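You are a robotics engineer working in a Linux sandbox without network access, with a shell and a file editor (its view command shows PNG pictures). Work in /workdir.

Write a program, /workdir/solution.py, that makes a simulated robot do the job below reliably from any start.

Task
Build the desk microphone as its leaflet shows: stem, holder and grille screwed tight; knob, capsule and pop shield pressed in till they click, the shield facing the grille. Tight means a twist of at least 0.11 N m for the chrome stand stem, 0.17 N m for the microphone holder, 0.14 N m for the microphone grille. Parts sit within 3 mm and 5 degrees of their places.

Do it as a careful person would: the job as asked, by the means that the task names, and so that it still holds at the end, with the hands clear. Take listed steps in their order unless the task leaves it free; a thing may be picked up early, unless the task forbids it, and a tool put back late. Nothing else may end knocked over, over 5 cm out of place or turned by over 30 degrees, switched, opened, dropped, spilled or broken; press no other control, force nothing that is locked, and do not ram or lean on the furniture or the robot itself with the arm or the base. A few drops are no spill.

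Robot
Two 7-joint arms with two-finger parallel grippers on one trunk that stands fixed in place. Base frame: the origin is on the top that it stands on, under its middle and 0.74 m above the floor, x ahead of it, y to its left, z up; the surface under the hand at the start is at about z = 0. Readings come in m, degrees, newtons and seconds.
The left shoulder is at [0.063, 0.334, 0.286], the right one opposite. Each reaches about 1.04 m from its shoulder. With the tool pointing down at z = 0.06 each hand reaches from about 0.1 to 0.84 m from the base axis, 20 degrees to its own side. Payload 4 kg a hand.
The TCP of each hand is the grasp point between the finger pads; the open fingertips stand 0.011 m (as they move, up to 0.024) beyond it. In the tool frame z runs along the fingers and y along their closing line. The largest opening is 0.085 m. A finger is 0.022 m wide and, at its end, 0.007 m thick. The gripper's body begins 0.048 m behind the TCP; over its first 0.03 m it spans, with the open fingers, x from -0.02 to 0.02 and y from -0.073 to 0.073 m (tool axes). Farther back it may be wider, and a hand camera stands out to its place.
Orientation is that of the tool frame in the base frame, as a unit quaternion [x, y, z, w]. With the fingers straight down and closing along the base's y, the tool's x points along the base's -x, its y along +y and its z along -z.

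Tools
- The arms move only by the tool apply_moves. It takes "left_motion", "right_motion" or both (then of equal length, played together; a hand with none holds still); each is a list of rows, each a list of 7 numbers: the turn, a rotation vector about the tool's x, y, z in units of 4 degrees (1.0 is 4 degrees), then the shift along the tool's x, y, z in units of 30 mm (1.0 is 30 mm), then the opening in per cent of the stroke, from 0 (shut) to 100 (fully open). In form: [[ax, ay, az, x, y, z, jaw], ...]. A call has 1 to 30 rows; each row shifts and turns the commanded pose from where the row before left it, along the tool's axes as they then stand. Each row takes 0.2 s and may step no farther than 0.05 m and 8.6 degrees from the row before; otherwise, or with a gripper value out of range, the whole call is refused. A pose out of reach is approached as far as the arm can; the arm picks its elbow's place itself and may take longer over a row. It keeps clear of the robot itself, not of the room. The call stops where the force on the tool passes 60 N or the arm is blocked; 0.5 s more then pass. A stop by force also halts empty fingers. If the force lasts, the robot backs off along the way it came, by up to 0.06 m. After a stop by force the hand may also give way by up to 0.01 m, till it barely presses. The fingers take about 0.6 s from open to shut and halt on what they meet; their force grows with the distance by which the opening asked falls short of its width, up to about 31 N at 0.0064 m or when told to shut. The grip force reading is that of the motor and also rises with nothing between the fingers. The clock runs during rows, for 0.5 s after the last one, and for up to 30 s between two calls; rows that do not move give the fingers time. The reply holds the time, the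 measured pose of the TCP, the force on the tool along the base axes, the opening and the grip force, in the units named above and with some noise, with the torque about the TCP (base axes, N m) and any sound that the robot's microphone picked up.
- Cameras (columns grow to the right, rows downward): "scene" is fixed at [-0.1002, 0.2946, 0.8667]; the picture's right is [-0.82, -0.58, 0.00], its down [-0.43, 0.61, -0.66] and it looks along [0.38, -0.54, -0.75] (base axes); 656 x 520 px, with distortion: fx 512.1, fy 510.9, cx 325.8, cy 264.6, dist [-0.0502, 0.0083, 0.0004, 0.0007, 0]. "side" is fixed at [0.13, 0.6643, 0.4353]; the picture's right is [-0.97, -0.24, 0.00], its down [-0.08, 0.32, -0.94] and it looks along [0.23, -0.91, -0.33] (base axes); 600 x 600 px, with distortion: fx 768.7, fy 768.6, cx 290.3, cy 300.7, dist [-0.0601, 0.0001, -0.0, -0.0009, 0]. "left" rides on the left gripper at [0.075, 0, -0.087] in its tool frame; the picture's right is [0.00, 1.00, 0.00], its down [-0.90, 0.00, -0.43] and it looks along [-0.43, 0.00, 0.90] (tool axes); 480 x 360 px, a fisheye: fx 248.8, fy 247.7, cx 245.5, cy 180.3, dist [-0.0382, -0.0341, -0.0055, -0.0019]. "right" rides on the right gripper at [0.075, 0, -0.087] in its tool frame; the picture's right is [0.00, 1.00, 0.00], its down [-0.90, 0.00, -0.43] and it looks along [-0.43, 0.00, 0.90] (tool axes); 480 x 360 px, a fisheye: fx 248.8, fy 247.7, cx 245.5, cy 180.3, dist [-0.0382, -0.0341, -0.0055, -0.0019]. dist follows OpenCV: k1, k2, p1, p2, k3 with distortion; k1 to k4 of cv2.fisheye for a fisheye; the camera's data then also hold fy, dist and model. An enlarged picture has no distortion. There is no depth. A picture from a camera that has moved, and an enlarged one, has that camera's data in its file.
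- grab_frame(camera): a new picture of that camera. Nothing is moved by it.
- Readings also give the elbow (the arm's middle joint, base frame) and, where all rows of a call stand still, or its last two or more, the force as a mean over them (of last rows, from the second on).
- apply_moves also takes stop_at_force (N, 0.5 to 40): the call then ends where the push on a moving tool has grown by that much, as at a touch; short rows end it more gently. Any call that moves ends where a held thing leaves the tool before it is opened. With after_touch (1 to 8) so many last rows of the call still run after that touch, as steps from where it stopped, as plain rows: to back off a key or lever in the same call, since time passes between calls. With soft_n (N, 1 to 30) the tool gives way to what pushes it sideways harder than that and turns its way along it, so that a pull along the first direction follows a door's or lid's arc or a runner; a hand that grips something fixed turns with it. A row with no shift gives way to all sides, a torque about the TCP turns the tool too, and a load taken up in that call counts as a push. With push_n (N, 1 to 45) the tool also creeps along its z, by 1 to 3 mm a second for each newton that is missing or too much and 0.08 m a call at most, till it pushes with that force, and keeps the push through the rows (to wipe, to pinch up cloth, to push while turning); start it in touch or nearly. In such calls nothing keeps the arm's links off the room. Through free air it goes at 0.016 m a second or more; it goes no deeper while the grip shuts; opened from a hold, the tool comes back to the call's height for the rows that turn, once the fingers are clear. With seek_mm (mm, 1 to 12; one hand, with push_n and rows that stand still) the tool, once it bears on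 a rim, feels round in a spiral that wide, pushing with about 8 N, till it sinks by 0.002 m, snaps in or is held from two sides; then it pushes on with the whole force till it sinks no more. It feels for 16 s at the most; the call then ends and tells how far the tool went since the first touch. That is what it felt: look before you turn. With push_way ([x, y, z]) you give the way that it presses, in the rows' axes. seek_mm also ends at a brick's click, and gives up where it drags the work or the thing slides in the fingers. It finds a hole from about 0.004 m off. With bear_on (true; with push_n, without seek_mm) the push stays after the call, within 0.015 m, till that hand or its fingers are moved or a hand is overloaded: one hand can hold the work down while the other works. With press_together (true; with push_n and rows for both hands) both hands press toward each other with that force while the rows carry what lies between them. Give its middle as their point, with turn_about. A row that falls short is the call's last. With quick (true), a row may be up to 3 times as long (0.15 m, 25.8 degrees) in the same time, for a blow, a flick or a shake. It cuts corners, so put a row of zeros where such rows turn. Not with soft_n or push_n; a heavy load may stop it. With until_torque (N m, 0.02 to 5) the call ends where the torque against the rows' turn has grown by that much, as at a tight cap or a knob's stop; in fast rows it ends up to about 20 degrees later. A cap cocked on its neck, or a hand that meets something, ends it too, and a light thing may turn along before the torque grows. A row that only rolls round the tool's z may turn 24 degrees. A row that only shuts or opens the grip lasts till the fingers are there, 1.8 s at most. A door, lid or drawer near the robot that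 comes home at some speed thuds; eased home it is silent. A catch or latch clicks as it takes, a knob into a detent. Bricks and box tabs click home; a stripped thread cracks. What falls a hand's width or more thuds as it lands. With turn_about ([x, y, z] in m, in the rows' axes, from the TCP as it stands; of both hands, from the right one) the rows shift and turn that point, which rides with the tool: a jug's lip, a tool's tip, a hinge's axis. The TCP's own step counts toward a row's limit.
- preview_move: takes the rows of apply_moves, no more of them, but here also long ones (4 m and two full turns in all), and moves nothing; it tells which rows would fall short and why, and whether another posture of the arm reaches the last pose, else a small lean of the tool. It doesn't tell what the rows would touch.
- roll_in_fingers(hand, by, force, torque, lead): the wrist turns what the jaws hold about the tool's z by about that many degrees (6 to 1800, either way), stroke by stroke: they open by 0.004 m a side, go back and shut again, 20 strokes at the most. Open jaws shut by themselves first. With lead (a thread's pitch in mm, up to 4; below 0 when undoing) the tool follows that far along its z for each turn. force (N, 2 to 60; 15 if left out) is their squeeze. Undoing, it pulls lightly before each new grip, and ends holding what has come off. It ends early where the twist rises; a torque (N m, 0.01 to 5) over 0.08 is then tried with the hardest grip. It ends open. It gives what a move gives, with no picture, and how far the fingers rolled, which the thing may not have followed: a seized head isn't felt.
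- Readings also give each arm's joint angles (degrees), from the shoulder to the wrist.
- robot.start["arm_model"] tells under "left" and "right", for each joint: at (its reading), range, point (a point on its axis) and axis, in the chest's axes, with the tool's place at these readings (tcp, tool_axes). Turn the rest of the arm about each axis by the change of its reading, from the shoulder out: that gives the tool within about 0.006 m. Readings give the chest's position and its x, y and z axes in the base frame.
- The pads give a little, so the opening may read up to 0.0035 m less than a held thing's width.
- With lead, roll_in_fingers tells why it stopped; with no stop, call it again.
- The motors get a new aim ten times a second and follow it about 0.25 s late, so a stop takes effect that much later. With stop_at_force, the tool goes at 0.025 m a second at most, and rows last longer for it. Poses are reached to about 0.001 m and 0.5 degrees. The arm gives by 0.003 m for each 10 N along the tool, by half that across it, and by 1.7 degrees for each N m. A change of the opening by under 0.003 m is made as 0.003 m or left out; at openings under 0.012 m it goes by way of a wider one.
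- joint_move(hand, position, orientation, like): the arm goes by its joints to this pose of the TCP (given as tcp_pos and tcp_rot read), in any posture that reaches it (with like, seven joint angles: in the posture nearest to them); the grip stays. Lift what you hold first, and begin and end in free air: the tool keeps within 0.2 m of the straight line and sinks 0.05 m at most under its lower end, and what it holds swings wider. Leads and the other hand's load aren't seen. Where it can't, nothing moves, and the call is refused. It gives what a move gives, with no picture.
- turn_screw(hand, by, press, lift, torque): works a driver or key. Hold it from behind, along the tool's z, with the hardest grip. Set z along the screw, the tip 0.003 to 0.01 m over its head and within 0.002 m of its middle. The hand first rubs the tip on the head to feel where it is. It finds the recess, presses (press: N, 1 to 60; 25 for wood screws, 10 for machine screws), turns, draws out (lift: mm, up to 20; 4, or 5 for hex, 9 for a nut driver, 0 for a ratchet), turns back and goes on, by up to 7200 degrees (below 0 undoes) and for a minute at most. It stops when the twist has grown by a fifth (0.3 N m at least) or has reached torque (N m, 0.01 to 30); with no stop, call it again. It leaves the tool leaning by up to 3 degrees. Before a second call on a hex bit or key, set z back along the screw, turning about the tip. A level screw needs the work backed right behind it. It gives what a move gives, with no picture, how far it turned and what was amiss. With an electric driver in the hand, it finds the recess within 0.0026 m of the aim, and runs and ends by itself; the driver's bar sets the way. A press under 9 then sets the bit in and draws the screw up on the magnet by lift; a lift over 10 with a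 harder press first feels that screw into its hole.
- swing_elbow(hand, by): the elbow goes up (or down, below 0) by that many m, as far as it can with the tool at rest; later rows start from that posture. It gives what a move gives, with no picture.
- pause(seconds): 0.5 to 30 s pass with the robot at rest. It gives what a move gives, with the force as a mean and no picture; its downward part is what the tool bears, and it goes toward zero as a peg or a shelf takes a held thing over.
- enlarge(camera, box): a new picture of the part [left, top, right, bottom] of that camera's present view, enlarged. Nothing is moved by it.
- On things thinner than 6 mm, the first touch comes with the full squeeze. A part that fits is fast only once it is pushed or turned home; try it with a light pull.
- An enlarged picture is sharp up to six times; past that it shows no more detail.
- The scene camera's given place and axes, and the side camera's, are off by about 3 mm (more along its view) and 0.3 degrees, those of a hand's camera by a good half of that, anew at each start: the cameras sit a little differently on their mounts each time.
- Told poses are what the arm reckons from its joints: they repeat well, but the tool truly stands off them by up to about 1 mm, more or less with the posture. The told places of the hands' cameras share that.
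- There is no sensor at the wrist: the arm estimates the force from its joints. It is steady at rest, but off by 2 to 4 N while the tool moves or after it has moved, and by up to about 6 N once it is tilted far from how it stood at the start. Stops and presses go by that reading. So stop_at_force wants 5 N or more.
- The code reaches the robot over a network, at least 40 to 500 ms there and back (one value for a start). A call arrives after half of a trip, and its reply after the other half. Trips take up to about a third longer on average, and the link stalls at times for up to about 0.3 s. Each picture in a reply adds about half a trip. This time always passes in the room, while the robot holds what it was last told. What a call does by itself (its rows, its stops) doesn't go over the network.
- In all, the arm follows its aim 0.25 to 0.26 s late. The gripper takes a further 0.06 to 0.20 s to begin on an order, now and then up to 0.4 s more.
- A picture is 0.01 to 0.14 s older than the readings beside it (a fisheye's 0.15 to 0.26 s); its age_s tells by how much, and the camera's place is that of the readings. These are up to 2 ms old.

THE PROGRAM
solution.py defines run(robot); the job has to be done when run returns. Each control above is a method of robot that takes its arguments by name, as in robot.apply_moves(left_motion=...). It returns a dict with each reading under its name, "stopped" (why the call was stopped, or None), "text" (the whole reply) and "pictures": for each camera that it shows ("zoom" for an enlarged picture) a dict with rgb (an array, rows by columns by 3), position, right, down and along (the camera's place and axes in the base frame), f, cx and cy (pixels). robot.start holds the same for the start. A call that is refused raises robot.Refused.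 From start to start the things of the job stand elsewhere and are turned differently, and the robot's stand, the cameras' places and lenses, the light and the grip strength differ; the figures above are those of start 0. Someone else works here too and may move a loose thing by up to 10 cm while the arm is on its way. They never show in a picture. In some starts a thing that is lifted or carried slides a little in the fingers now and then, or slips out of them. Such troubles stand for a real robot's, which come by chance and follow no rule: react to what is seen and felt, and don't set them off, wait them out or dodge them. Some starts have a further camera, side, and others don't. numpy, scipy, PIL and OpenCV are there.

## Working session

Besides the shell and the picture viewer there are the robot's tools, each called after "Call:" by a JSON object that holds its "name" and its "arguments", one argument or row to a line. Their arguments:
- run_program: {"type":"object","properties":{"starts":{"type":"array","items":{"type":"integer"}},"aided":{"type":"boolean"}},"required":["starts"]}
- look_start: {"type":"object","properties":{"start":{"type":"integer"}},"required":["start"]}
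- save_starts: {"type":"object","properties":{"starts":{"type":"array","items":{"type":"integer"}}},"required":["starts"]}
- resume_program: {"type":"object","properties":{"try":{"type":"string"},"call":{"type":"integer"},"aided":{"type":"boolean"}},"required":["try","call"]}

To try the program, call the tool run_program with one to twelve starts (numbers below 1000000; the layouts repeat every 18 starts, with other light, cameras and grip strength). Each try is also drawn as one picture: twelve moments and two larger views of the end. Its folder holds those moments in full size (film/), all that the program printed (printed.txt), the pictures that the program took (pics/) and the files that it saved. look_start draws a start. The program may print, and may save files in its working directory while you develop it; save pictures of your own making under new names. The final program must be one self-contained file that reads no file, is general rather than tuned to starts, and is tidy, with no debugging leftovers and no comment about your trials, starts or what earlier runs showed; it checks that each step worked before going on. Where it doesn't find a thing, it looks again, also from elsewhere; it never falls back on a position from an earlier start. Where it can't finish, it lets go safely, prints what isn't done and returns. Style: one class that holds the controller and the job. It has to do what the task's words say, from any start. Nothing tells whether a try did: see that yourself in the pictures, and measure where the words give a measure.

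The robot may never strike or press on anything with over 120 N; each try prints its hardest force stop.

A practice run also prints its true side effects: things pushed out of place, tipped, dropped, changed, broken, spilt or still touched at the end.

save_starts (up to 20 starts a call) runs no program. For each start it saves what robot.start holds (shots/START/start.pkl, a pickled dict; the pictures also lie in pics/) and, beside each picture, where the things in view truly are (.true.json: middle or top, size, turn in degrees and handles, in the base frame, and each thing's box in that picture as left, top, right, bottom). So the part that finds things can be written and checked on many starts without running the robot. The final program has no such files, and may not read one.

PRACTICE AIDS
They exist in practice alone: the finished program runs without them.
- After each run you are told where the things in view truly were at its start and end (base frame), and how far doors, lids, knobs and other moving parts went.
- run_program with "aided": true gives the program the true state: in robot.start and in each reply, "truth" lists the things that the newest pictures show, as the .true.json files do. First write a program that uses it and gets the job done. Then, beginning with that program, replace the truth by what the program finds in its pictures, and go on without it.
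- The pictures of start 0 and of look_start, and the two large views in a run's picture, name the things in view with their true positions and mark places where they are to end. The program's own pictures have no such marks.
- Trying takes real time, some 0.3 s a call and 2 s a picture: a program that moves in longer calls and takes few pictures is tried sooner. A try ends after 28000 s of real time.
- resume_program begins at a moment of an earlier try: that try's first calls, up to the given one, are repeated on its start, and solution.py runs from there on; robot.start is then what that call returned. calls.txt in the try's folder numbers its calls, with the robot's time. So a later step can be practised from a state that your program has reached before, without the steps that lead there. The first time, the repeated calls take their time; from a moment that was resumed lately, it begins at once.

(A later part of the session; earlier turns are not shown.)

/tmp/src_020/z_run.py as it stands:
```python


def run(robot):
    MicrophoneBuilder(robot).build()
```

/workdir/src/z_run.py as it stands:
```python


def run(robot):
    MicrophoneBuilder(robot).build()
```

```bash
cd /workdir; ls; ls src dev; wc -l src/*; cat dev/build.py; cat dev/x3.py; cat dev/resume.txt
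```

```text
dev
dump.py
pics
runs
shots
solution.py
src
start0
dev:
__pycache__
ba.py
build.py
cal.py
collect.py
ed.py
err.pkl
harness.py
lib0.py
mont.py
ov.py
resume.txt
show.py
x1.py
x2.py
x3.py
x4.py

src:
a_geometry.py
b_arm.py
c_parts.py
d_vision.py
dd_search.py
de_grips.py
e_control.py
f_find.py
g_handle.py
h_fit.py
i_job.py
z_run.py
   137 src/a_geometry.py
   171 src/b_arm.py
   163 src/c_parts.py
   243 src/d_vision.py
   245 src/dd_search.py
   148 src/de_grips.py
   271 src/e_control.py
   211 src/f_find.py
   199 src/g_handle.py
   207 src/h_fit.py
    33 src/i_job.py
     4 src/z_run.py
  2032 total
import sys,glob
src=''.join(open(f).read() for f in sorted(glob.glob('/workdir/src/[a-y]*_*.py')))
tail=open('/workdir/dev/harness.py').read()+open(sys.argv[1]).read() if len(sys.argv)>1 else open('/workdir/src/z_run.py').read()
open('/workdir/solution.py','w').write(src+tail)

def script(b, resumed):
    Dev.most = 4
    if not resumed:
        b.tag = 'survey'; b.survey(); b.checkpoint('survey')
    for name in SEATS:
        if name not in b.fitted:
            b.fit_part(name)
    b.stand_clear(); print('built')
/workdir/runs/016_start6/ck_capsule.pkl
```

```bash
cd /workdir; cat dev/harness.py; cat /tmp/a7.py
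```

```text
# ---- dev harness
import pickle, os, time as _time, traceback
np.set_printoptions(precision=2, suppress=True, linewidth=200)
class Dev(MicrophoneBuilder):
    troubles = 0; most = 4; ncalls = 0; shots = []; tag = ''; log = None
    def note(self, *a):
        print(f'[{self.ncalls} {self.state["time"]:.0f}s]', *a, file=Dev.log, flush=True)
    def call(self, control, **arguments):
        self.ncalls += 1
        try:
            r = super().call(control, **arguments)
        except self.robot.Refused as e:
            self.ncalls -= 1
            self.note('REFUSED', control, str(e)[:200]); raise
        if 'truth' in r: self.truth = {**getattr(self, 'truth', {}), **{t['name']: t for t in r['truth']}} if isinstance(r['truth'], list) else r['truth']
        opts = {k: v for k, v in arguments.items() if not k.endswith('motion') and k not in ('like', 'orientation', 'position', 'box', 'push_way')}
        extra = [l for l in r.get('text', '').split('\n') if any(w in l.lower() for w in ('sound', 'heard', 'click', 'thud', 'crack'))]
        if r.get('stopped') or extra or control == 'roll_in_fingers' or 'seek_mm' in arguments:
            self.note(control, opts, r.get('fingers rolled', ''), 'STOP:', (r.get('stopped') or '').split(';')[0][:150], extra)
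        print(self.ncalls, control, opts, r.get('text', '')[:1500], file=Dev.full, flush=True)
        return r
    def shoot(self, hand, point, radius, blinds=()):
        v = super().shoot(hand, point, radius, blinds)
        if v is not None:
            Dev.shots.append(dict(rgb=v.rgb, f=v.f, centre=v.centre, told=v.told, tool=v.tool, opening=v.opening, hand=hand, carried=v.carried,
                                  tag=self.tag, call=self.ncalls, err=self.mount_error[hand], point=point))
        return v
    def checkpoint(self, name):
        d = {k: v for k, v in vars(self).items() if k not in ('robot', 'clutter', 'sides')}
        d['state'] = {k: v for k, v in d['state'].items() if k != 'pictures'}
        d['cloth'] = [c.corners for c in self.clutter]
        pickle.dump(d, open(f'ck_{name}.pkl', 'wb')); self.note('ck', name)
    def see_load(self, hand):
        before = self.load[hand].place; Dev.most_edges = 0
        r = super().see_load(hand); l = self.load[hand]
        self.note('load', l.name, 'seen %.2f' % Dev.most_edges, 'foot', l.place[:3, 3] * 1000, 'axis', np.degrees(l.place[:2, 2]), 'moved %.2f mm %.1f deg' % (gap(before, l.place)[0] * 1000, gap(before, l.place)[1]), 'w %.1f' % (self.width(hand) * 1000))
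        return r
    def examine(self, name):
        self.tag = name; Dev.best = 0; r = super().examine(name)
        self.note('examine', name, r, 'seen %.2f' % Dev.best, *((middle_of(name, self.things[name]) * 1000, 'tilt %.1f' % angle_between(self.things[name][:3, 2], UP)) if name in self.things else ()), '' if r else [d[0] for d in self.decoys])
        return r
    def find_on_seat(self, name):
        Dev.best = 0; r = super().find_on_seat(name)
        self.note('on seat', name, 'seen %.2f' % Dev.best, *(() if r is None else ((middle_of(name, r) - middle_of(name, self.seat(name))) * 1000, 'tilt %.1f' % angle_between(r[:3, 2], UP), 'yaw %.1f' % wrapped(2 * (azimuth(r[:3, 0]) - azimuth(self.seat(name)[:3, 0]))).__truediv__(2))))
        return r
    def take(self, name, plan):
        self.note('take', name, plan.hand, plan.tilt, 'slant %.0f' % angle_between((self.things[name] @ plan.grip)[:3, 2], -UP), 'w %.0f/%.0f' % (plan.width * 1000, plan.opening * 1000)); super().take(name, plan)
    def set_jaws(self, hand, opening):
        if opening == 0: self.shoot(hand, transform(self.tool(hand), 0.02 * UP), 0.07)
        super().set_jaws(hand, opening)
    def sight_seat(self, hand, name):
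        old = self.seat(name); r = super().sight_seat(hand, name); self.note('seat', name, (r - old)[:3, 3] * 1000, 'seen %.2f' % Dev.edges); return r
    def look_round(self, wanted=None):
        self.note('look_round', wanted); self.tag = 'survey'; super().look_round(wanted)
        self.note('found', {n: (middle_of(n, p) * 1000).round().astype(int).tolist() for n, p in self.things.items() if n in SEATS and n not in self.fitted})
    def off(self, hand):
        return (self.tool(hand) @ self.load[hand].place - self.dev_seat)[:3, 3] * 1000 if self.load[hand] and hasattr(self, 'dev_seat') else ''
    def enter(self, hand, name, seat):
        self.dev_seat, self.hand = seat, hand; self.checkpoint(name + 'over')
        r = super().enter(hand, name, seat); self.note('entered', r, self.off(hand), self.state[hand + '_ft_force']); return r
    def bear_down(self, hand, force, **o):
        before = self.off(hand); r = super().bear_down(hand, force, **o); self.note('bore', force, before, self.off(hand), self.state[hand + '_ft_force']); return r
    def hold_body(self, hand, screwing):
        self.checkpoint('hold'); super().hold_body(hand, screwing)
        self.note('holding', self.tool(hand)[:3, 3] * 1000, self.tool(hand)[:3, 2], self.tool(hand)[2, 0], self.state[hand + '_ft_force'], self.width(hand))
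    def fit_part(self, name):
        super().fit_part(name); self.checkpoint(name)
    def empty_hands(self):
        self.checkpoint('trouble%d' % self.ncalls); Dev.troubles += len(self.fitted) < 8
        if Dev.troubles > Dev.most: raise KeyError('too many troubles')
        super().empty_hands()

_likeness, _evidence, _require = likeness, evidence, require
def likeness(*a):
    r = _likeness(*a); Dev.best = max(getattr(Dev, 'best', 0), r); return r
def evidence(*a):
    Dev.edges = _evidence(*a); Dev.most_edges = max(getattr(Dev, 'most_edges', 0), Dev.edges); return Dev.edges
def require(condition, otherwise):
    if not condition and Dev.log: print('   FAILED:', otherwise, file=Dev.log, flush=True)
    _require(condition, otherwise)

def begin(robot):
    Dev.log = open('log.txt', 'w'); Dev.full = open('full.txt', 'w')
    if robot.start['time'] > 0:
        d = pickle.load(open(open('/workdir/dev/resume.txt').read().strip(), 'rb'))
        b = Dev.__new__(Dev); vars(b).update({'way_back': dict(left=None, right=None), 'decoys': [], 'fastened': list(d['fitted']), **d}); b.robot = robot; b.sides = cycle((180, 90, 270, 0)); b.clutter = [heap(c, 0.05) for c in d['cloth']]
        b.state.update(robot.start); return b, True
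    return Dev(robot), False

def run(robot):
    b, resumed = begin(robot)
    try:
        script(b, resumed)
    except Exception:
        b.note(traceback.format_exc()); print(traceback.format_exc().strip().split('\n')[-1])
    finally:
        pickle.dump(dict(views=Dev.shots), open('data.pkl', 'wb'))
import sys; sys.path.insert(0,'/workdir/dev')
from show import *
b=builder('021_start11','trouble557'); b.load=dict(left=None,right=None)
P=pickle.load(open('/tmp/P_021_start11.pkl','rb')); b.things['shield']=P
print(P, transform(P,[0,0,0.04]))
g,c=grips_on_the_collar(P); print(len(g))
for op in (0.0268,0.0208):
    sp=hand_spheres(COLLAR_WIDTH,op); T=P@g
    for n in ('board','leaflet','base','grille'): print(n,np.sort(clearance(carried_by(T,sp),sp[:,3],solids(n,b.things[n])))[::-1][[0,5,20,50]]*1000)
    g2,c2=b.free_grips('shield',COLLAR_WIDTH,op,g,c); print(len(g2))
    for hand in HANDS if len(g2) else ():
        J,cost=b.best_postures(hand,backed_off(P@g2,HOVER),alone=True); print(hand,cost.round(1))
        print([round(b.onward_cost(hand,'shield',x,COLLAR_WIDTH,0),1) for x in g2])
```

```bash
cd /workdir; cat src/a_geometry.py src/b_arm.py
```

```text
"""Builds the desk microphone in the order of its leaflet.

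Lengths are in metres and angles in degrees unless a name says otherwise. A pose is a 4 x 4 matrix in
the robot's base frame. A part's own frame has its origin in the middle of its foot and z along its axis.
"""
from itertools import cycle, product
from operator import itemgetter
from types import SimpleNamespace

import cv2
import numpy as np
from numpy.lib.stride_tricks import sliding_window_view
from scipy.spatial import cKDTree
from scipy.spatial.transform import Rotation

HANDS = ("left", "right")
UP = np.array([0.0, 0.0, 1.0])
CIRCLE = np.array([(np.cos(a), np.sin(a), 0.0) for a in np.arange(16) * np.pi / 8])
score = itemgetter(0)


# ---------------------------------------------------------------- geometry

def unit(vector):
    vector = np.asarray(vector, float)
    return vector / np.maximum(np.linalg.norm(vector, axis=-1, keepdims=True), 1e-12)


def pose(position=(0, 0, 0), rotation=np.eye(3)):
    matrix = np.eye(4)
    matrix[:3, :3], matrix[:3, 3] = rotation, position
    return matrix


def twist_pose(twist):
    """The pose for three shifts and a rotation vector in radians."""
    return pose(twist[:3], Rotation.from_rotvec(twist[3:]).as_matrix())


def inverse(matrix):
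    return np.linalg.inv(matrix)


def transform(matrix, points):
    return np.asarray(points, float) @ matrix[:3, :3].T + matrix[:3, 3]


def shifted(matrix, shift):
    return pose(matrix[:3, 3] + shift, matrix[:3, :3])


def turn(axis, degrees):
    return Rotation.from_rotvec(unit(axis) * np.radians(degrees)).as_matrix()


def heading(degrees):
    return np.array([np.cos(np.radians(degrees)), np.sin(np.radians(degrees)), 0.0])


def azimuth(vector):
    return float(np.degrees(np.arctan2(vector[1], vector[0])))


def angle_between(first, second):
    return float(np.degrees(np.arccos(np.clip(unit(first) @ unit(second), -1, 1))))


def frame(z_axis, x_hint=(1.0, 0.013, 0.007)):
    """The rotation with this z axis whose x axis lies nearest to the hint."""
    z_axis = unit(z_axis)
    y_axis = unit(np.cross(z_axis, x_hint))
    return np.column_stack([np.cross(y_axis, z_axis), y_axis, z_axis])


def pointing_down(camera_azimuth):
    return frame(-UP, heading(camera_azimuth))


def blend(start, end, share):
    swing = Rotation.from_matrix(start[:3, :3].T @ end[:3, :3]).as_rotvec()
    return pose(start[:3, 3] + share * (end[:3, 3] - start[:3, 3]),
                start[:3, :3] @ Rotation.from_rotvec(share * swing).as_matrix())


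def gap(start, end):
    """The distance and the angle between two poses."""
    swing = Rotation.from_matrix(start[:3, :3].T @ end[:3, :3]).magnitude()
    return float(np.linalg.norm(end[:3, 3] - start[:3, 3])), float(np.degrees(swing))


def cylinder(start, end, radius):
    """A solid cylinder: its signed distance function and points that enclose it."""
    start, end = np.asarray(start, float), np.asarray(end, float)
    middle, axis, half = (start + end) / 2, unit(end - start), np.linalg.norm(end - start) / 2

    def distance(points):
        offset = points - middle
        along = offset @ axis
        radial = np.sqrt(np.maximum(np.einsum("...i,...i", offset, offset) - along ** 2, 0)) - radius
        axial = np.abs(along) - half
        return np.minimum(np.maximum(radial, axial), 0) + np.hypot(np.maximum(radial, 0), np.maximum(axial, 0))
    rim = 1.02 * radius * CIRCLE @ frame(axis).T
    return SimpleNamespace(distance=distance, corners=np.vstack([start + rim, end + rim]))


def box(place, low, high):
    """A solid box between two corners in the frame of a pose."""
    middle, half = np.add(low, high) / 2, np.subtract(high, low) / 2

    def distance(points):
        excess = np.abs((points - place[:3, 3]) @ place[:3, :3] - middle) - half
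        x, y, z = np.moveaxis(excess, -1, 0)
        outside = np.maximum(excess, 0)
        return np.minimum(np.maximum(np.maximum(x, y), z), 0) + np.sqrt(np.einsum("...i,...i", outside, outside))
    return SimpleNamespace(distance=distance, corners=transform(place, list(product(*zip(low, high)))))


def heap(points, height):
    """A solid that rises to this height over the points."""
    tree = cKDTree(points[:, :2])

    def distance(queries):
        aside = tree.query(queries[..., :2])[0]
        return np.maximum(queries[..., 2] - height, aside - 0.015)
    return SimpleNamespace(distance=distance, corners=points)


def clearance(centres, radii, solids):
    """The least room between sets of spheres and the solids, one value for each set and 0.06 at most."""
    room = np.full(centres.shape[:-2], 0.06)
    middles = centres.mean(-2)
    extents = (np.linalg.norm(centres - middles[..., None, :], axis=-1) + radii).max(-1)
    for solid in solids:
        near = solid.distance(middles) - extents < room
        if near.any():
            room[near] = np.minimum(room[near], (solid.distance(centres[near]) - radii).min(-1))
    return room

# ---------------------------------------------------------------- arm and hand

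CAMERA_MOUNT = pose([0.075, 0, -0.087], np.array([[0, 1, 0], [-0.9026, 0, -0.4305], [-0.4305, 0, 0.9026]]).T)
FULL_OPENING = 0.085
PAD_HALF_WIDTH, PAD_LENGTH = 0.011, 0.0375
ELBOW_SWINGS = (0, 35, -35, 70, -70)


def fingertip(opening):
    """How far the fingertips stand beyond the TCP at this opening."""
    return float(np.interp(opening, [0, 0.01, 0.022, 0.045, 0.06, 0.075, 0.085],
                           [0.0239, 0.0242, 0.0239, 0.0218, 0.0189, 0.0146, 0.0109]))


def finger_spheres(opening):
    """Rows of x, y, z and radius that cover both fingers in the tool frame."""
    half, tip = opening / 2, fingertip(opening)
    rows = [(x, half + 0.0035, tip - 0.0035 - 0.0075 * k, 0.0035) for x in (-0.0075, 0, 0.0075) for k in range(5)]
    rows += [(x, half + y, tip, 0.0) for x in (-PAD_HALF_WIDTH, PAD_HALF_WIDTH) for y in (0, 0.007)]
    rows += [(x, half + 0.0085, tip - 0.01 - 0.009 * k, 0.005) for x in (-0.003, 0.003) for k in range(4)]
    knuckle = np.array([0.055 + 0.12 * opening, -0.061 - 0.27 * opening])
    for share in np.linspace(0, 1, 4):
        outer = knuckle + share * (np.array([half + 0.023, tip - 0.046]) - knuckle)
        inner = (1 - share) * np.array([0.0127, -0.078]) + share * np.array([half + 0.007, tip - 0.044])
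        rows += [(x, *outer, 0.009) for x in (-0.007, 0.007)] + [(x, *inner, 0.006) for x in (-0.014, 0, 0.014)]
    rows = np.array(rows)
    return np.vstack([rows, rows * [1, -1, 1, 1]])


def palm_spheres():
    """Rows of x, y, z and radius that cover the gripper's body, the cameras and the wrist."""
    rows = [(0, 0, -0.068, 0.02), (0.082, 0, -0.102, 0.022), (0.055, 0, -0.115, 0.012), (0, 0, -0.31, 0.058)]
    rows += [(0, y, -0.085, 0.022) for y in (-0.022, 0.022)]
    rows += [(0.06, y, -0.148, 0.022) for y in (-0.03, 0, 0.03)]
    rows += [(-0.042, y, z, 0.018) for y in (-0.008, 0.008) for z in (-0.089, -0.107)]
    rows += [(0.022 * np.cos(a), 0.022 * np.sin(a), -0.11, 0.018) for a in np.radians(np.arange(0, 360, 45))]
    rows += [(0, 0, z, 0.044) for z in np.arange(-0.135, -0.3, -0.03)]
    return np.array(rows)


PALM = palm_spheres()


def hand_spheres(*openings):
    return np.vstack([PALM] + [finger_spheres(opening) for opening in openings])


def carried_by(tools, spheres):
    """The spheres' centres at each of the tool poses."""
    return spheres[:, :3] @ np.swapaxes(tools[..., :3, :3], -1, -2) + tools[..., None, :3, 3]


def arm_chain(model, chest):
    """The joints of one arm in the base frame."""
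    limits = np.array(model["range"], float)
    return SimpleNamespace(
        at=np.array(model["at"], float), low=limits[:, 0], high=limits[:, 1],
        point=transform(chest, model["point"]), axis=unit(model["axis"]) @ chest[:3, :3].T,
        tool=chest @ pose(model["tcp"], Rotation.from_matrix(np.array(model["tool_axes"]).T).as_matrix()))


def forward(arm, joints):
    """The tool poses, joint points and joint axes for rows of joint angles."""
    count = len(joints)
    rotation, shift = np.tile(np.eye(3), (count, 1, 1)), np.zeros((count, 3))
    points, axes = np.empty((count, 7, 3)), np.empty((count, 7, 3))
    for j in range(7):
        points[:, j], axes[:, j] = rotation @ arm.point[j] + shift, rotation @ arm.axis[j]
        angle = np.radians(joints[:, j] - arm.at[j])[:, None, None]
        skew = np.cross(np.eye(3), arm.axis[j])
        rotation = rotation @ (np.eye(3) + np.sin(angle) * skew + (1 - np.cos(angle)) * (skew @ skew))
        shift = points[:, j] - rotation @ arm.point[j]
    tools = np.tile(np.eye(4), (count, 1, 1))
    tools[:, :3, :3], tools[:, :3, 3] = rotation @ arm.tool[:3, :3], rotation @ arm.tool[:3, 3] + shift
    return tools, points, axes


def wrapped(degrees):
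    return (np.asarray(degrees) + 180) % 360 - 180


def solve_joints(arm, targets, seeds, rounds=12):
    """Joint angles that reach the targets with the seeds' elbow swing, and whether they do."""
    joints = np.array(seeds, float)
    for _ in range(rounds):
        tools, points, axes = forward(arm, joints)
        swing = Rotation.from_matrix(targets[:, :3, :3] @ np.swapaxes(tools[:, :3, :3], 1, 2)).as_rotvec()
        error = np.hstack([targets[:, :3, 3] - tools[:, :3, 3], 0.3 * swing])
        jacobian = np.concatenate([np.cross(axes, tools[:, None, :3, 3] - points), 0.3 * axes], 2)
        jacobian[:, 2] = 0
        normal = np.swapaxes(jacobian, 1, 2) @ jacobian + 1e-4 * np.eye(6)
        step = np.degrees(jacobian @ np.linalg.solve(normal, error[..., None]))[..., 0]
        joints += step / np.maximum(np.abs(step).max(1, keepdims=True) / 30, 1)
    return joints, np.linalg.norm(error, axis=1) < 0.001


def postures(arm, targets):
    """For each target the postures with the elbow up: joint angles and whether they reach it."""
    seeds = np.array([[0, 20, swing, 90, 0, 70, 0] for swing in ELBOW_SWINGS], float)
    _, points, _ = forward(arm, seeds)
    wrists = targets[:, :3, 3] - 0.31 * targets[:, :3, 2] - arm.point[0]
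    resting = points[:, 5] - arm.point[0]
    facing = np.arctan2(wrists[:, 1], wrists[:, 0])[:, None] - np.arctan2(resting[:, 1], resting[:, 0])
    seeds = np.tile(seeds, (len(targets), 1, 1))
    seeds[..., 0] = wrapped(np.degrees(facing)) * np.sign(arm.axis[0, 2])
    repeated = np.repeat(targets, len(ELBOW_SWINGS), 0)
    plain, reached = solve_joints(arm, repeated, seeds.reshape(-1, 7), 22)
    flipped, reached_flipped = solve_joints(arm, repeated, plain * [1, 1, 1, 1, 1, -1, 1] + [0, 0, 0, 0, 180, 0, 180], 6)
    shape = (len(targets), len(ELBOW_SWINGS))
    return (wrapped(np.concatenate([plain.reshape(*shape, 7), flipped.reshape(*shape, 7)], 1)),
            np.concatenate([reached.reshape(shape), reached_flipped.reshape(shape)], 1))


def strain(arm, joints):
    """How awkward postures are: near a joint's limit, a straight wrist or a low elbow; infinite if out of range."""
    spare = np.minimum(joints - arm.low, arm.high - joints)
    comfortable = np.array([40, 25, 40, 10, 40, 15, 45])
    cost = 2 * (np.clip(1 - spare / comfortable, 0, 1) ** 2).sum(-1) + (joints[..., 2] / 70) ** 2
    cost += 2 * np.clip(1 - np.abs(joints[..., 5]) / 25, 0, 1) ** 2 + 2 * np.clip(1 - joints[..., 3] / 30, 0, 1) ** 2
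    return np.where((spare > [5, 5, 5, 2, 8, 4, 8]).all(-1), cost, np.inf)


def between(corners):
    """Rows of joint angles in small steps from each posture to the next."""
    return np.vstack([np.linspace(a, b, int(np.abs(b - a).max() / 3) + 2) for a, b in zip(corners, corners[1:])])


def straightened(arm, first, last):
    """Postures from one to another that keep the tool on the straight line, if the arm can do that."""
    seeds = np.linspace(first, last, int(np.abs(last - first).max() / 30) + 2)
    tools = forward(arm, seeds)[0]
    tools[:, :3, 3] = np.linspace(tools[0, :3, 3], tools[-1, :3, 3], len(seeds))
    joints, reached = solve_joints(arm, tools, seeds)
    sound = reached.all() and np.isfinite(strain(arm, joints[1:-1])).all() and np.abs(np.diff(joints, axis=0)).max() < 55
    return joints if sound else (first, last)


def crossings(arm, firsts, lasts, straight):
    """Ways by the joints from one of the first postures to its last one, plain ones first: which, and the corners."""
    for k, ends in enumerate(zip(firsts, lasts)):
        if straight:
            yield k, straightened(arm, *ends)
        yield k, ends
    highest = list(range(len(firsts)))[::-1][:3]
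    for k in highest:
        first, last = firsts[k], lasts[k]
        for shoulder, elbow in ((-15, 0), (-25, 15), (-10, -15), (10, -35)):
            yield k, (first, (first + last) / 2 + [0, shoulder, 0, elbow, 0, 0, 0], last)
        yield k, (first, *(np.array([end[0], 5, 0, 85, 0, 90, end[6]]) for end in (first, last)), last)
    swerves = np.random.default_rng(0).normal([0, -12, 0, 8, 0, 0, 0], [20, 18, 20, 25, 35, 35, 35], (90, 7))
    for swerve, k in zip(swerves[np.argsort(np.abs(swerves).sum(1))], cycle(highest)):
        corner = (firsts[k] + lasts[k]) / 2 + swerve
        if np.isfinite(strain(arm, corner)):
            yield k, (firsts[k], corner, lasts[k])


def passable(room):
    """Whether there is room enough along a way, but for getting out of a tight start and into a tight end."""
    gained = np.minimum(np.maximum.accumulate(room), np.maximum.accumulate(room[::-1])[::-1])
    return (room > np.minimum(0.012, gained - 0.002)).all()


def limb_spheres(points):
    """Centres and radii of spheres along the upper arm and the forearm."""
    shares = np.linspace(0, 1, 7)[:, None]
    upper = points[..., 1:2, :] + shares[3:] * (points[..., 3:4, :] - points[..., 1:2, :])
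    lower = points[..., 3:4, :] + shares[1:] * (points[..., 5:6, :] - points[..., 3:4, :])
    centres = np.concatenate([upper, lower], -2)
    return centres, np.full(centres.shape[-2], 0.058)
```

```bash
cd /workdir; cat src/c_parts.py src/d_vision.py
```

```text
# ---------------------------------------------------------------- the things

def lathe(*profile, painted=(), mirrors=()):
    """A solid of revolution from (radius, height) corners in mm, listed from its foot round the outside.

    Painted rims are edges of colour alone. Mirrors are polished stretches, as radius, foot and top.
    """
    profile = np.array(profile, float) / 1000
    radius, height = profile.max(0)
    solid = np.zeros((int(height / 1e-4) + 3, int(radius / 1e-4) + 8), np.uint8)
    mirrored = np.where(profile[:, :1] == 0, profile - [5e-4, 0], profile)
    cv2.fillPoly(solid, [np.round((mirrored / 1e-4 + [5, 1]) * 16).astype(np.int32)], 1, shift=4)
    solid = cv2.erode(solid, np.ones((3, 3), np.uint8), borderValue=0)[1:, 5:]
    solid[:, :2] = solid[:, 2:3]
    before, after = unit(profile - np.roll(profile, 1, 0)), unit(np.roll(profile, -1, 0) - profile)
    rims = np.column_stack([profile, before, after])[profile[:, 0] > 0]
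    rims = np.vstack([rims] + [[r / 1000, z / 1000, 1, 0, 0, 1] for r, z in painted])
    return SimpleNamespace(profile=profile, radius=radius, height=height, solid=solid.astype(bool), rims=rims,
                           mirrors=np.reshape(mirrors, (-1, 3)) / 1000)


def rounded(radius, height, fillet):
    """The corners of a rounded upper edge."""
    return [(radius - fillet * (1 - np.cos(a)), height - fillet * (1 - np.sin(a)))
            for a in np.radians(np.linspace(0, 90, 6))]


def loop(*corners):
    return [(corners[k - 1], corners[k]) for k in range(len(corners))]


def rectangle(half_x, half_y, z):
    return loop((-half_x, -half_y, z), (half_x, -half_y, z), (half_x, half_y, z), (-half_x, half_y, z))


def bulk(shape, count=60):
    """Points spread evenly through a solid of revolution."""
    rows, columns = np.nonzero(shape.solid)
    volume = np.cumsum(columns + 0.5)
    chosen = np.searchsorted(volume, (np.arange(count) + 0.5) / count * volume[-1])
    angles = np.radians(137.5) * np.arange(count)
    return 1e-4 * np.column_stack([columns[chosen] * np.cos(angles), columns[chosen] * np.sin(angles), rows[chosen]])


def model(colour, lathes=(), lines=(), middle=None, inside=None):
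    """How a thing looks: its colour, and edges from solids of revolution, each at a pose, and straight lines."""
    lathes = [(shape, pose()) if hasattr(shape, "profile") else shape for shape in lathes]
    middle = np.array([0, 0, lathes[0][0].height / 2] if middle is None else middle, float)
    inside = transform(lathes[0][1], bulk(lathes[0][0])) if inside is None else np.array(inside, float)
    corners = [transform(offset, [(r, 0, z) for r, z in shape.profile]) for shape, offset in lathes] + list(lines)
    return SimpleNamespace(colour=colour, lathes=lathes, lines=list(lines), middle=middle, inside=inside,
                           size=float(np.linalg.norm(np.vstack(corners) - middle, axis=1).max()))


SHAPES = {
    "ring": lathe((21.55, 1), (22.5, 0), (27.9, 0), (27.9, 10.8), (27, 11.7), (21.55, 11.7)),
    "body": lathe((0, 0), (19.8, 0), (20.9, 1.1), (20.9, 85), (16.75, 85), (16.75, 92), (15.8, 93), (5.7, 93),
                  (4.3, 91.2), (4.3, 83), (0, 83), painted=[(20.9, 78), (20.9, 81)]),
    "knob": lathe((0, 11), (3.2, 11), (3.2, 1.4), (4.5, 0), (11, 0), (11, 16), (10, 17), (0, 17)),
    "capsule": lathe((0, 0), (2.8, 0), (3.9, 1.3), (3.9, 8), (11.1, 8), (11.1, 12), (12.2, 12), (12.2, 26.3),
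                     (11.5, 27), (0, 27), painted=[(9.9, 27.3)]),
    "holder": lathe((0, 11), (4.9, 11), (4.9, 1.4), (6.2, 0), (13.9, 0), (13.9, 6), (25.4, 13), (25.4, 46),
                    (23.1, 46), (21.25, 44), (21.25, 16), (0, 16)),
    "grille": lathe((0, 48), (17.3, 38), (17.3, 1), (18.3, 0), (21.1, 0), (21.1, 10.1), (20.3, 10.1), (20.3, 37),
                    (19.6, 41), (17.6, 44.8), (14, 48.2), (8, 51), (0, 52)),
    "stem": lathe((0, 13), (4.9, 13), (4.9, 1.4), (6.2, 0), (10.5, 0), (10.5, 16), (9, 18.2), (9, 55), (4.75, 55),
                  (4.75, 62.7), (3.9, 64), (0, 64), mirrors=[(10.5, 0, 16), (9, 18.2, 55)]),
}
COLOURS = dict(ring="orange", body="teal", knob="orange", capsule="gold", holder="black", grille="metal", stem="metal")
MODELS = {name: model(COLOURS[name], [shape]) for name, shape in SHAPES.items()}

BOARD_TOP, BASE_TOP, DISC_AT = 0.012, 0.02, 0.198
STUD_AT, SHAFT_AT, SOCKET_AT = np.array([[0, 0, BASE_TOP], [-0.04, -0.052, BASE_TOP], [-0.062, 0, BASE_TOP]])
BASE_ON_BOARD, STAND_AT = np.array([[0.015, 0, BOARD_TOP], [0.055, -0.235, BOARD_TOP]])

# For each part, in the order of the leaflet: where its foot ends up on the base, how far over that seat it first meets
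# the rim of what takes it, how far over it its thread or catch then bears it, and what shows best where the seat is.
SEATS = {name: SimpleNamespace(at=at + rise / 1000 * UP, entry=entry / 1000, catch=catch / 1000, on=on)
         for name, at, rise, entry, catch, on in [
             ("knob", SHAFT_AT, 2.5, 8.5, 2, "base"), ("stem", STUD_AT, 0, 12, 5, "base"),
             ("holder", STUD_AT, 55, 9, 4.5, "base"), ("body", STUD_AT, 71, 30, 0.5, "holder"),
             ("ring", STUD_AT, 101, 55, 0.5, "body"), ("capsule", STUD_AT, 156, 8, 2, "body"),
             ("grille", STUD_AT, 156, 8, 4.5, "body"), ("shield", SOCKET_AT, -13, 13, 2, "base")]}
TIGHT = dict(stem=0.11, holder=0.17, grille=0.14)
CLICKING = ("knob", "capsule", "shield")
PITCH_MM = 2.0
LEAFLET_SLOPE = pose(rotation=turn((0, 1, 0), 30))
MODELS["base"] = model("black", [
    lathe((0, 0), (79.9, 0), *rounded(79.9, 20, 4), (0, 20)),
    (lathe((0, 0), (4.75, 0), (4.75, 8), (4.5, 10.5), (4, 12), (0, 12)), pose(STUD_AT)),
    (lathe((0, 2), (3, 2), (3, 10.2), (2.2, 11), (0, 11)), pose(SHAFT_AT)),
    (lathe((0, 0), (4.3, 0), (4.3, 0.01), (0, 0.01)), pose(SOCKET_AT - 0.0015 * UP))], middle=STUD_AT)
DISC = lathe((0, 2.9), (30.9, 2.9), (30.9, 0), (35.9, 0), (35.9, 6), (30.9, 6), (30.9, 3.1), (0, 3.1))
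COLLAR = [(6, 13.5), (7.4, 15), *rounded(7.4, 50, 2)]
MODELS["shield"] = model("black", [(DISC, pose((-0.003, 0, DISC_AT), frame((1, 0, 0), UP))),
                                   lathe((0, 13.5), *COLLAR, (3.4, 50), (3.4, 162), (0, 162))], middle=(0, 0, 0.117))
MODELS["collar"] = model("black", [lathe((0, 0), (2.8, 0), (3.9, 1.3), (3.9, 13.5), *COLLAR, (0, 50))], middle=(0, 0, 0.032))
MODELS["disc"] = model("black", [DISC], inside=0.025 * CIRCLE + 0.003 * UP)
MODELS["board"] = model("grey", lines=rectangle(0.11, 0.295, BOARD_TOP) + rectangle(0.115, 0.3, BOARD_TOP),
                        middle=(0, 0, 0), inside=[(x, y, BOARD_TOP) for x in (-0.1, 0.1) for y in np.linspace(-0.28, 0.28, 9)])
MODELS["leaflet"] = model("unwooden", lines=[transform(LEAFLET_SLOPE, line) for line in loop(
    (0, -0.21, 0), (0, 0.21, 0), (0, 0.21, 0.3), (0, -0.21, 0.3))], middle=(0, 0, 0), inside=transform(
    LEAFLET_SLOPE, [(0, y, z) for y in np.linspace(-0.205, 0.205, 9) for z in (0.005, 0.05, 0.1, 0.15)]))


def middle_of(name, place):
    return transform(place, MODELS[name].middle)


def depth_below(name, rotation):
    """How far a part's lowest point lies under its middle when it is turned like this."""
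    depths = []
    for shape, offset in MODELS[name].lathes:
        axis, origin = rotation @ offset[:3, 2], rotation @ (offset[:3, 3] - MODELS[name].middle)
        depths.append((shape.profile @ [np.hypot(*axis[:2]), -axis[2]]).max() - origin[2])
    return float(max(depths))


def resting(name, rotation, spot):
    """The pose of a part that is turned like this and has its lowest point at the spot's height."""
    return pose(spot + depth_below(name, rotation) * UP - rotation @ MODELS[name].middle, rotation)


def slices(name):
    """Foot, top and radius of each of the cylinders that make up a part."""
    starts, ends = SHAPES[name].profile, np.roll(SHAPES[name].profile, -1, 0)
    return [(a[1], b[1], max(a[0], b[0])) for a, b in zip(starts, ends) if b[1] > a[1] and a[0] + b[0] > 0]


def part_spheres(name, place):
    """Rows of x, y, z and radius that cover the outside of a part."""
    if name == "shield":
        rows = [(0, 0, z, 0.0075 if 0.014 < z < 0.05 else 0.004) for z in np.arange(0.004, 0.165, 0.006)]
        rows += [(0, 0.031 * c, DISC_AT + 0.031 * s, 0.006) for c, s, _ in CIRCLE]
    else:
        shape = SHAPES[name]
        rows = [(*((max(r for low, high, r in slices(name) if low <= z <= high) - 0.002) * way + z * UP), 0.002)
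                for z in np.linspace(0.002, shape.height - 0.002, int(shape.height / 0.012) + 2) for way in CIRCLE]
    rows = np.array(rows)
    return np.column_stack([transform(place, rows[:, :3]), rows[:, 3]])


def solids(name, place):
    """Solids that cover a thing."""
    def upright(foot, top, radius, x=0.0, y=0.0):
        return cylinder(*transform(place, [(x, y, foot), (x, y, top)]), radius)

    if name == "board":
        return [box(place, (-0.115, -0.3, 0), (0.115, 0.3, BOARD_TOP)), upright(0, 0.022, 0.005, -0.06, 0.145),
                box(place, (-0.08, -0.145, 0), (-0.06, -0.125, 0.022)), box(place, STAND_AT - 0.012, STAND_AT + 0.0135)]
    if name == "base":
        return [upright(0, BASE_TOP, 0.08), upright(0, 0.032, 0.005), upright(0, 0.032, 0.005, *SHAFT_AT[:2])]
    if name == "leaflet":
        return [box(place @ LEAFLET_SLOPE, (0, -0.21, 0), (0.1, 0.21, 0.306)),
                box(place, (0.06, -0.21, 0), (0.2, 0.21, 0.1))]
    if name == "wall":
        return [box(place, (0, -2, 0), (1, 2, 2))]
    if name == "shield":
        return [upright(0, 0.05, 0.0075), upright(0, 0.17, 0.004),
                cylinder(*transform(place, [(-0.003, 0, DISC_AT), (0.003, 0, DISC_AT)]), 0.036)]
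    return [upright(0, SHAPES[name].height, SHAPES[name].radius)]

# ---------------------------------------------------------------- seeing edges

def lens_pixel(lens, local):
    """The pixel of a fisheye picture that shows a point of the camera's frame."""
    off_axis = np.radians(angle_between(local, UP))
    bent = off_axis * (1 + sum(k * off_axis ** (2 * n + 2) for n, k in enumerate(lens["dist"][:4])))
    return np.array([lens["cx"], lens["cy"]]) + np.array([lens["f"], lens.get("fy", lens["f"])]) * bent * unit(local[:2])


def project(view, points):
    local = (np.asarray(points) - view.place[:3, 3]) @ view.place[:3, :3]
    return view.centre + view.f * local[..., :2] / np.maximum(local[..., 2:], 1e-3)


def rays(view, pixels):
    flat = (np.asarray(pixels, float) - view.centre) / view.f
    return np.concatenate([flat, np.ones_like(flat[..., :1])], -1) @ view.place[:3, :3].T


def on_level(view, pixels, height):
    """Where the pixels' rays meet the level plane at this height."""
    way = rays(view, pixels)
    return view.place[:3, 3] + way * (height - view.place[2, 3]) / np.minimum(way[..., 2:], -1e-3)


def pixel_size(view, point):
    return float((point - view.place[:3, 3]) @ view.place[:3, 2] / view.f)


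def softened(view, level):
    """The picture as floats, blurred by about 2 ** level pixels."""
    if level not in view.blurred:
        view.blurred[level] = cv2.GaussianBlur(view.rgb.astype(np.float32), (0, 0), 0.8 * 2 ** level)
    return view.blurred[level]


def sample(image, pixels):
    pixels = pixels.astype(np.float32)
    flat = pixels.reshape(len(pixels), -1, 2)
    values = cv2.remap(image, flat, None, cv2.INTER_LINEAR, borderMode=cv2.BORDER_REPLICATE)
    return values.reshape(pixels.shape[:-1] + (-1,))


def shadow(view, hulls):
    """The pixels that convex things with these corners cover."""
    mask = np.zeros(view.rgb.shape[:2], np.uint8)
    for corners in hulls:
        if ((corners - view.place[:3, 3]) @ view.place[:3, 2]).max() > 0.02:
            pixels = project(view, corners) - view.centre
            pixels = view.centre + pixels / np.maximum(np.abs(pixels).max(1, keepdims=True) / 8000, 1)
            cv2.fillConvexPoly(mask, cv2.convexHull(pixels.astype(np.int32)), 1)
    return mask


def hand_mask(view):
    """The pixels that the camera's own gripper covers, with what it carries."""
    if view.covered is None:
        half, tip = view.opening / 2, fingertip(view.opening)
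        blocks = [[(x, y, z) for x in (-0.021, 0.021) for y in (-0.045, 0.045) for z in (-0.06, -0.046)]]
        for side in (-1, 1):
            blocks.append([(x, side * (half + y), z) for x in (-0.0118, 0.0118) for y in (-0.0006, 0.0078)
                           for z in (tip + 0.001, tip - 0.04)])
            blocks.append([(x, side * (half + y), z) for x in (-0.008, 0.008) for y in (0.005, 0.015)
                           for z in (tip - 0.004, tip - 0.04)])
            blocks.append([(x, side * y, z) for x in (-0.021, 0.021) for y, z in (
                (half + 0.001, tip - 0.038), (half + 0.032, tip - 0.038), (0.075, -0.06), (0.012, -0.06))])
        view.covered = shadow(view, [transform(view.tool, block) for block in blocks + view.carried])
    return view.covered


def in_sight(view, pixels):
    size = np.array(view.rgb.shape[1::-1])
    inside = ((pixels > 2) & (pixels < size - 3)).all(-1)
    index = np.clip(pixels, 0, size - 1).astype(int)
    return inside & (hand_mask(view)[index[..., 1], index[..., 0]] == 0)


def hidden(eye, points, obstacles):
    """Which points an obstacle hides from the eye."""
    steps = np.minimum(np.arange(0, 0.34, 0.004), np.linalg.norm(eye - points, axis=1)[:, None])
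    return clearance(points[:, None] + unit(eye - points)[:, None] * steps[..., None], 0.0, obstacles) < 0


def lathe_outline(shape, eye, spacing):
    """Points and tangents on the rims and flanks of a solid of revolution that an eye can see."""
    counts = np.maximum(2 * np.pi * shape.rims[:, 0] / spacing, 10).astype(int)
    angles = np.concatenate([(np.arange(n) + 0.5) * 2 * np.pi / n for n in counts])
    rims = np.repeat(shape.rims, counts, 0)
    outward, upward = eye[0] * np.cos(angles) + eye[1] * np.sin(angles) - rims[:, 0], eye[2] - rims[:, 1]
    turns_away = (rims[:, 3] * outward > rims[:, 2] * upward) != (rims[:, 5] * outward > rims[:, 4] * upward)
    shown = turns_away | ((rims[:, 2:4] * rims[:, 4:]).sum(1) < np.cos(np.radians(25)))
    angles, radii, heights = angles[shown], rims[shown, 0], rims[shown, 1]
    slopes = np.zeros((len(angles), 2))

    starts, ways = shape.profile, np.roll(shape.profile, -1, 0) - shape.profile
    flank = (ways[:, 1] > 1e-6) & (starts[:, 0] + ways[:, 0] > 0)
    starts, ways = starts[flank], ways[flank]
    grazing = (starts[:, 0] + ways[:, 0] / ways[:, 1] * (eye[2] - starts[:, 1])) / max(np.hypot(*eye[:2]), 1e-9)
    counts = np.where(np.abs(grazing) < 1, np.round(np.linalg.norm(ways, axis=1) / spacing), 0).astype(int)
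    shares = np.concatenate([(np.arange(n) + 0.5) / max(n, 1) for n in counts] + [[]])
    along = np.repeat(starts, counts, 0) + shares[:, None] * np.repeat(ways, counts, 0)
    spread = np.repeat(np.arccos(np.clip(grazing, -1, 1)), counts)
    facing = np.arctan2(eye[1], eye[0])
    round_rim = np.arange(len(angles) + 2 * len(spread)) < len(angles)
    angles = np.concatenate([angles, facing + spread, facing - spread])
    radii, heights = np.concatenate([radii, along[:, 0], along[:, 0]]), np.concatenate([heights, along[:, 1], along[:, 1]])
    slopes = np.vstack([slopes, np.repeat(ways, counts, 0), np.repeat(ways, counts, 0)])

    cos, sin = np.cos(angles), np.sin(angles)
    points = np.column_stack([radii * cos, radii * sin, heights])
    tangents = np.column_stack([slopes[:, 0] * cos - round_rim * sin, slopes[:, 0] * sin + round_rim * cos, slopes[:, 1]])
    steps = np.hypot(2 * shape.radius, shape.height) * np.linspace(0.1, 1, 28)[:, None] ** 2
    trail = points[:, None] + unit(eye - points)[:, None] * steps
    rows = np.clip(trail[..., 2] / 1e-4, -1, len(shape.solid) - 1).astype(int)
    columns = np.minimum(np.hypot(trail[..., 0], trail[..., 1]) / 1e-4, shape.solid.shape[1] - 1).astype(int)
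    seen = ~shape.solid[rows, columns].any(1)
    return points[seen], unit(tangents[seen])


def mirrored_horizon(shape, eye, up, spacing):
    """Points where the polished stretches of a solid of revolution show the eye the edge of the table."""
    points = [np.zeros((0, 3))]
    for radius, foot, top in shape.mirrors:
        heights = np.arange(foot + spacing / 2, top, spacing)
        lean = (eye[2] - heights) * up[2] / max(np.hypot(*eye[:2]) * np.hypot(*up[:2]), 1e-9)
        heights, spread = heights[np.abs(lean) < 0.8], np.arccos(lean[np.abs(lean) < 0.8]) / 2
        halfway = np.radians(azimuth(unit(eye[:2]) + unit(up[:2])))
        points += [np.column_stack([radius * np.cos(angles), radius * np.sin(angles), heights])
                   for angles in (halfway + spread, halfway - spread)]
    return np.vstack(points)


def outline(model, place, view, spacing):
    """The model's visible edges: points in the base frame, their pixels and the edges' normals there."""
    points, tangents = [], []
    for shape, offset in model.lathes:
        frame_of = place @ offset
        eye = (view.place[:3, 3] - frame_of[:3, 3]) @ frame_of[:3, :3]
        edges, ways = lathe_outline(shape, eye, spacing)
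        horizon = mirrored_horizon(shape, eye, frame_of[2, :3], spacing)
        points.append(transform(frame_of, np.vstack([edges, horizon])))
        tangents.append(np.vstack([ways, np.tile(UP, (len(horizon), 1))]) @ frame_of[:3, :3].T)
    for start, end in model.lines:
        start, end = transform(place, [start, end])
        count = int(np.linalg.norm(end - start) / spacing) + 1
        points.append(np.linspace(start, end, count + 2)[1:-1])
        tangents.append(np.tile(unit(end - start), (count, 1)))
    points, tangents = np.vstack(points), np.vstack(tangents)
    pixels = project(view, points)
    along = project(view, points + 1e-4 * tangents) - pixels
    length = np.linalg.norm(along, axis=1) * pixel_size(view, place[:3, 3]) / 1e-4
    keep = in_sight(view, pixels) & (length > 0.3)
    if view.blinds:
        keep &= ~hidden(view.place[:3, 3], points, view.blinds)
    return points[keep], pixels[keep], unit(along[keep])[:, ::-1] * [1, -1]


def edge_profiles(view, pixels, normals, step, reach):
    """How clearly a crisp edge, faint or strong, runs along each point at -reach to reach steps along its normal."""
    image = softened(view, int(np.clip(np.round(np.log2(step)), 0, 4)))
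    across = np.arange(-reach - 2.5, reach + 3)[:, None, None] * step * normals[:, None, None, :]
    along = np.array([-2, -1, 0, 1, 2])[:, None] * 1.4 * step * (normals[:, ::-1] * [1, -1])[:, None, None, :]
    colours = sample(image, pixels[:, None, None, :] + across + along)
    mean = colours.mean(2)
    contrast = np.linalg.norm(np.diff(mean, axis=1), axis=2)
    ragged = np.linalg.norm(np.diff(colours - mean[:, :, None], axis=1), axis=3).mean(2)
    ridge = np.maximum(contrast[:, 2:-2] - (contrast[:, :-4] + contrast[:, 4:]) / 2, 0)
    floor = 0.006 * (mean.mean((1, 2))[:, None] + 20) + 0.7 * ragged[:, 2:-2]
    crest = np.maximum(np.maximum(ridge, np.roll(ridge, 1, 1)), np.roll(ridge, -1, 1))
    return ridge / (crest + 1e-6) * crest ** 2 / (crest ** 2 + floor ** 2)


def edge_equations(model, place, views, step_size, reach, spacing):
    """Edge profiles, and how each edge moves, in steps, with the model's pose and with the camera's mount."""
    profiles, moves = [np.zeros((0, 2 * reach + 1))], [np.zeros((0, 12))]
    middle = transform(place, model.middle)
    for view in views:
        points, pixels, normals = outline(model, place, view, spacing)
        if len(points):
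            step = max(step_size / pixel_size(view, middle), 0.7)
            local = (points - view.place[:3, 3]) @ view.place[:3, :3]
            slope = np.column_stack([normals, -(normals * local[:, :2]).sum(1) / local[:, 2]]) * view.f / local[:, 2:] / step
            pull = slope @ view.place[:3, :3].T
            profiles.append(edge_profiles(view, pixels, normals, step, reach))
            moves.append(np.hstack([pull, np.cross(points - middle, pull), -slope, -np.cross(local, slope)]))
    return np.vstack(profiles), np.vstack(moves)


def best_change(profiles, moves, spread, centre):
    """The change, of about this spread round the centre, that lays the most edge points on edges."""
    random = np.random.default_rng(0)
    profiles = np.pad(cv2.GaussianBlur(profiles, (5, 1), 0.8), ((0, 0), (1, 1)), constant_values=profiles.mean())
    rows, last = np.arange(len(profiles)) * profiles.shape[1], profiles.shape[1] - 1
    changes = np.vstack([np.zeros(len(spread)), centre + random.normal(size=(1200, len(spread))) * spread])
    for scale in (0.4, 0.25, 0.15, 0.08, 0.04, 0):
        columns = np.clip(changes @ moves.T + last / 2 + 0.5, 0, last).astype(int)
        scores = profiles.ravel()[rows + columns].mean(1) - 0.004 * (((changes - centre) / spread) ** 2).sum(1)
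        best = changes[np.argsort(-scores)[:12 + int(60 * scale)]]
        noise = random.normal(size=(700, len(spread))) * (random.random((700, len(spread))) < 0.6)
        changes = np.vstack([best, best[np.arange(700) % len(best)] + scale * noise * spread])
    return best[0]


def fit(model, place, views, spread, axes=np.eye(3), mount_spread=None, coarsest=0.0004):
    """Pulls a model onto the edges in the pictures.

    The spread is how far each shift and turn (in radians) about the given axes may be off. With a mount_spread
    the camera's mount is corrected as well, in the views themselves.
    """
    if not views:
        return place
    finest = max(0.00018, 0.7 * min(pixel_size(view, transform(place, model.middle)) for view in views))
    spread, total = np.array([*spread, *(mount_spread or [1e-8] * 6)]), np.zeros(12)
    for step_size, reach in zip([*np.geomspace(max(coarsest, finest), finest, 3), finest], (14, 14, 4, 3)):
        profiles, moves = edge_equations(model, place, views, step_size, reach, max(model.size / 22, 0.001))
        if len(profiles) < 12:
            break
        moves[:, :3], moves[:, 3:6] = moves[:, :3] @ axes, moves[:, 3:6] @ axes
        change = best_change(profiles, moves, spread, -total) if reach > 4 else np.zeros(12)
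        offsets = np.arange(-reach, reach + 1)
        for _ in range(4):
            likely = profiles ** 2 * np.exp(-0.5 * ((offsets - (moves @ change)[:, None]) / 1.3) ** 2)
            mass = likely.sum(1) + 1e-12
            weight = mass / (mass + 0.3)
            change = np.linalg.solve(moves.T @ (moves * weight[:, None]) + np.diag(4 / spread ** 2),
                                     moves.T @ (weight * (likely @ offsets) / mass) - 4 * total / spread ** 2)
        total += change
        middle = transform(place, model.middle)
        place = pose(middle + axes @ change[:3], Rotation.from_rotvec(axes @ change[3:6]).as_matrix()) @ shifted(place, -middle)
        if mount_spread:
            for view in views:
                view.place, view.covered = view.place @ twist_pose(change[6:]), None
    return place


def evidence(model, place, views, step_size=0.00025):
    """The share of the model's edges that the pictures show where it has them, beyond mere chance."""
    profiles = edge_equations(model, place, views, step_size, 7, max(model.size / 30, 0.001))[0]
    if len(profiles) < 12:
        return 0.0
    chance = cv2.dilate(profiles, np.ones((1, 2)))[:, [1, 2, 3, -3, -2, -1]].mean()
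    return float(max(np.maximum(profiles[:, 7], 0.9 * profiles[:, [6, 8]].max(1)).mean() - 0.7 * chance, 0))
```

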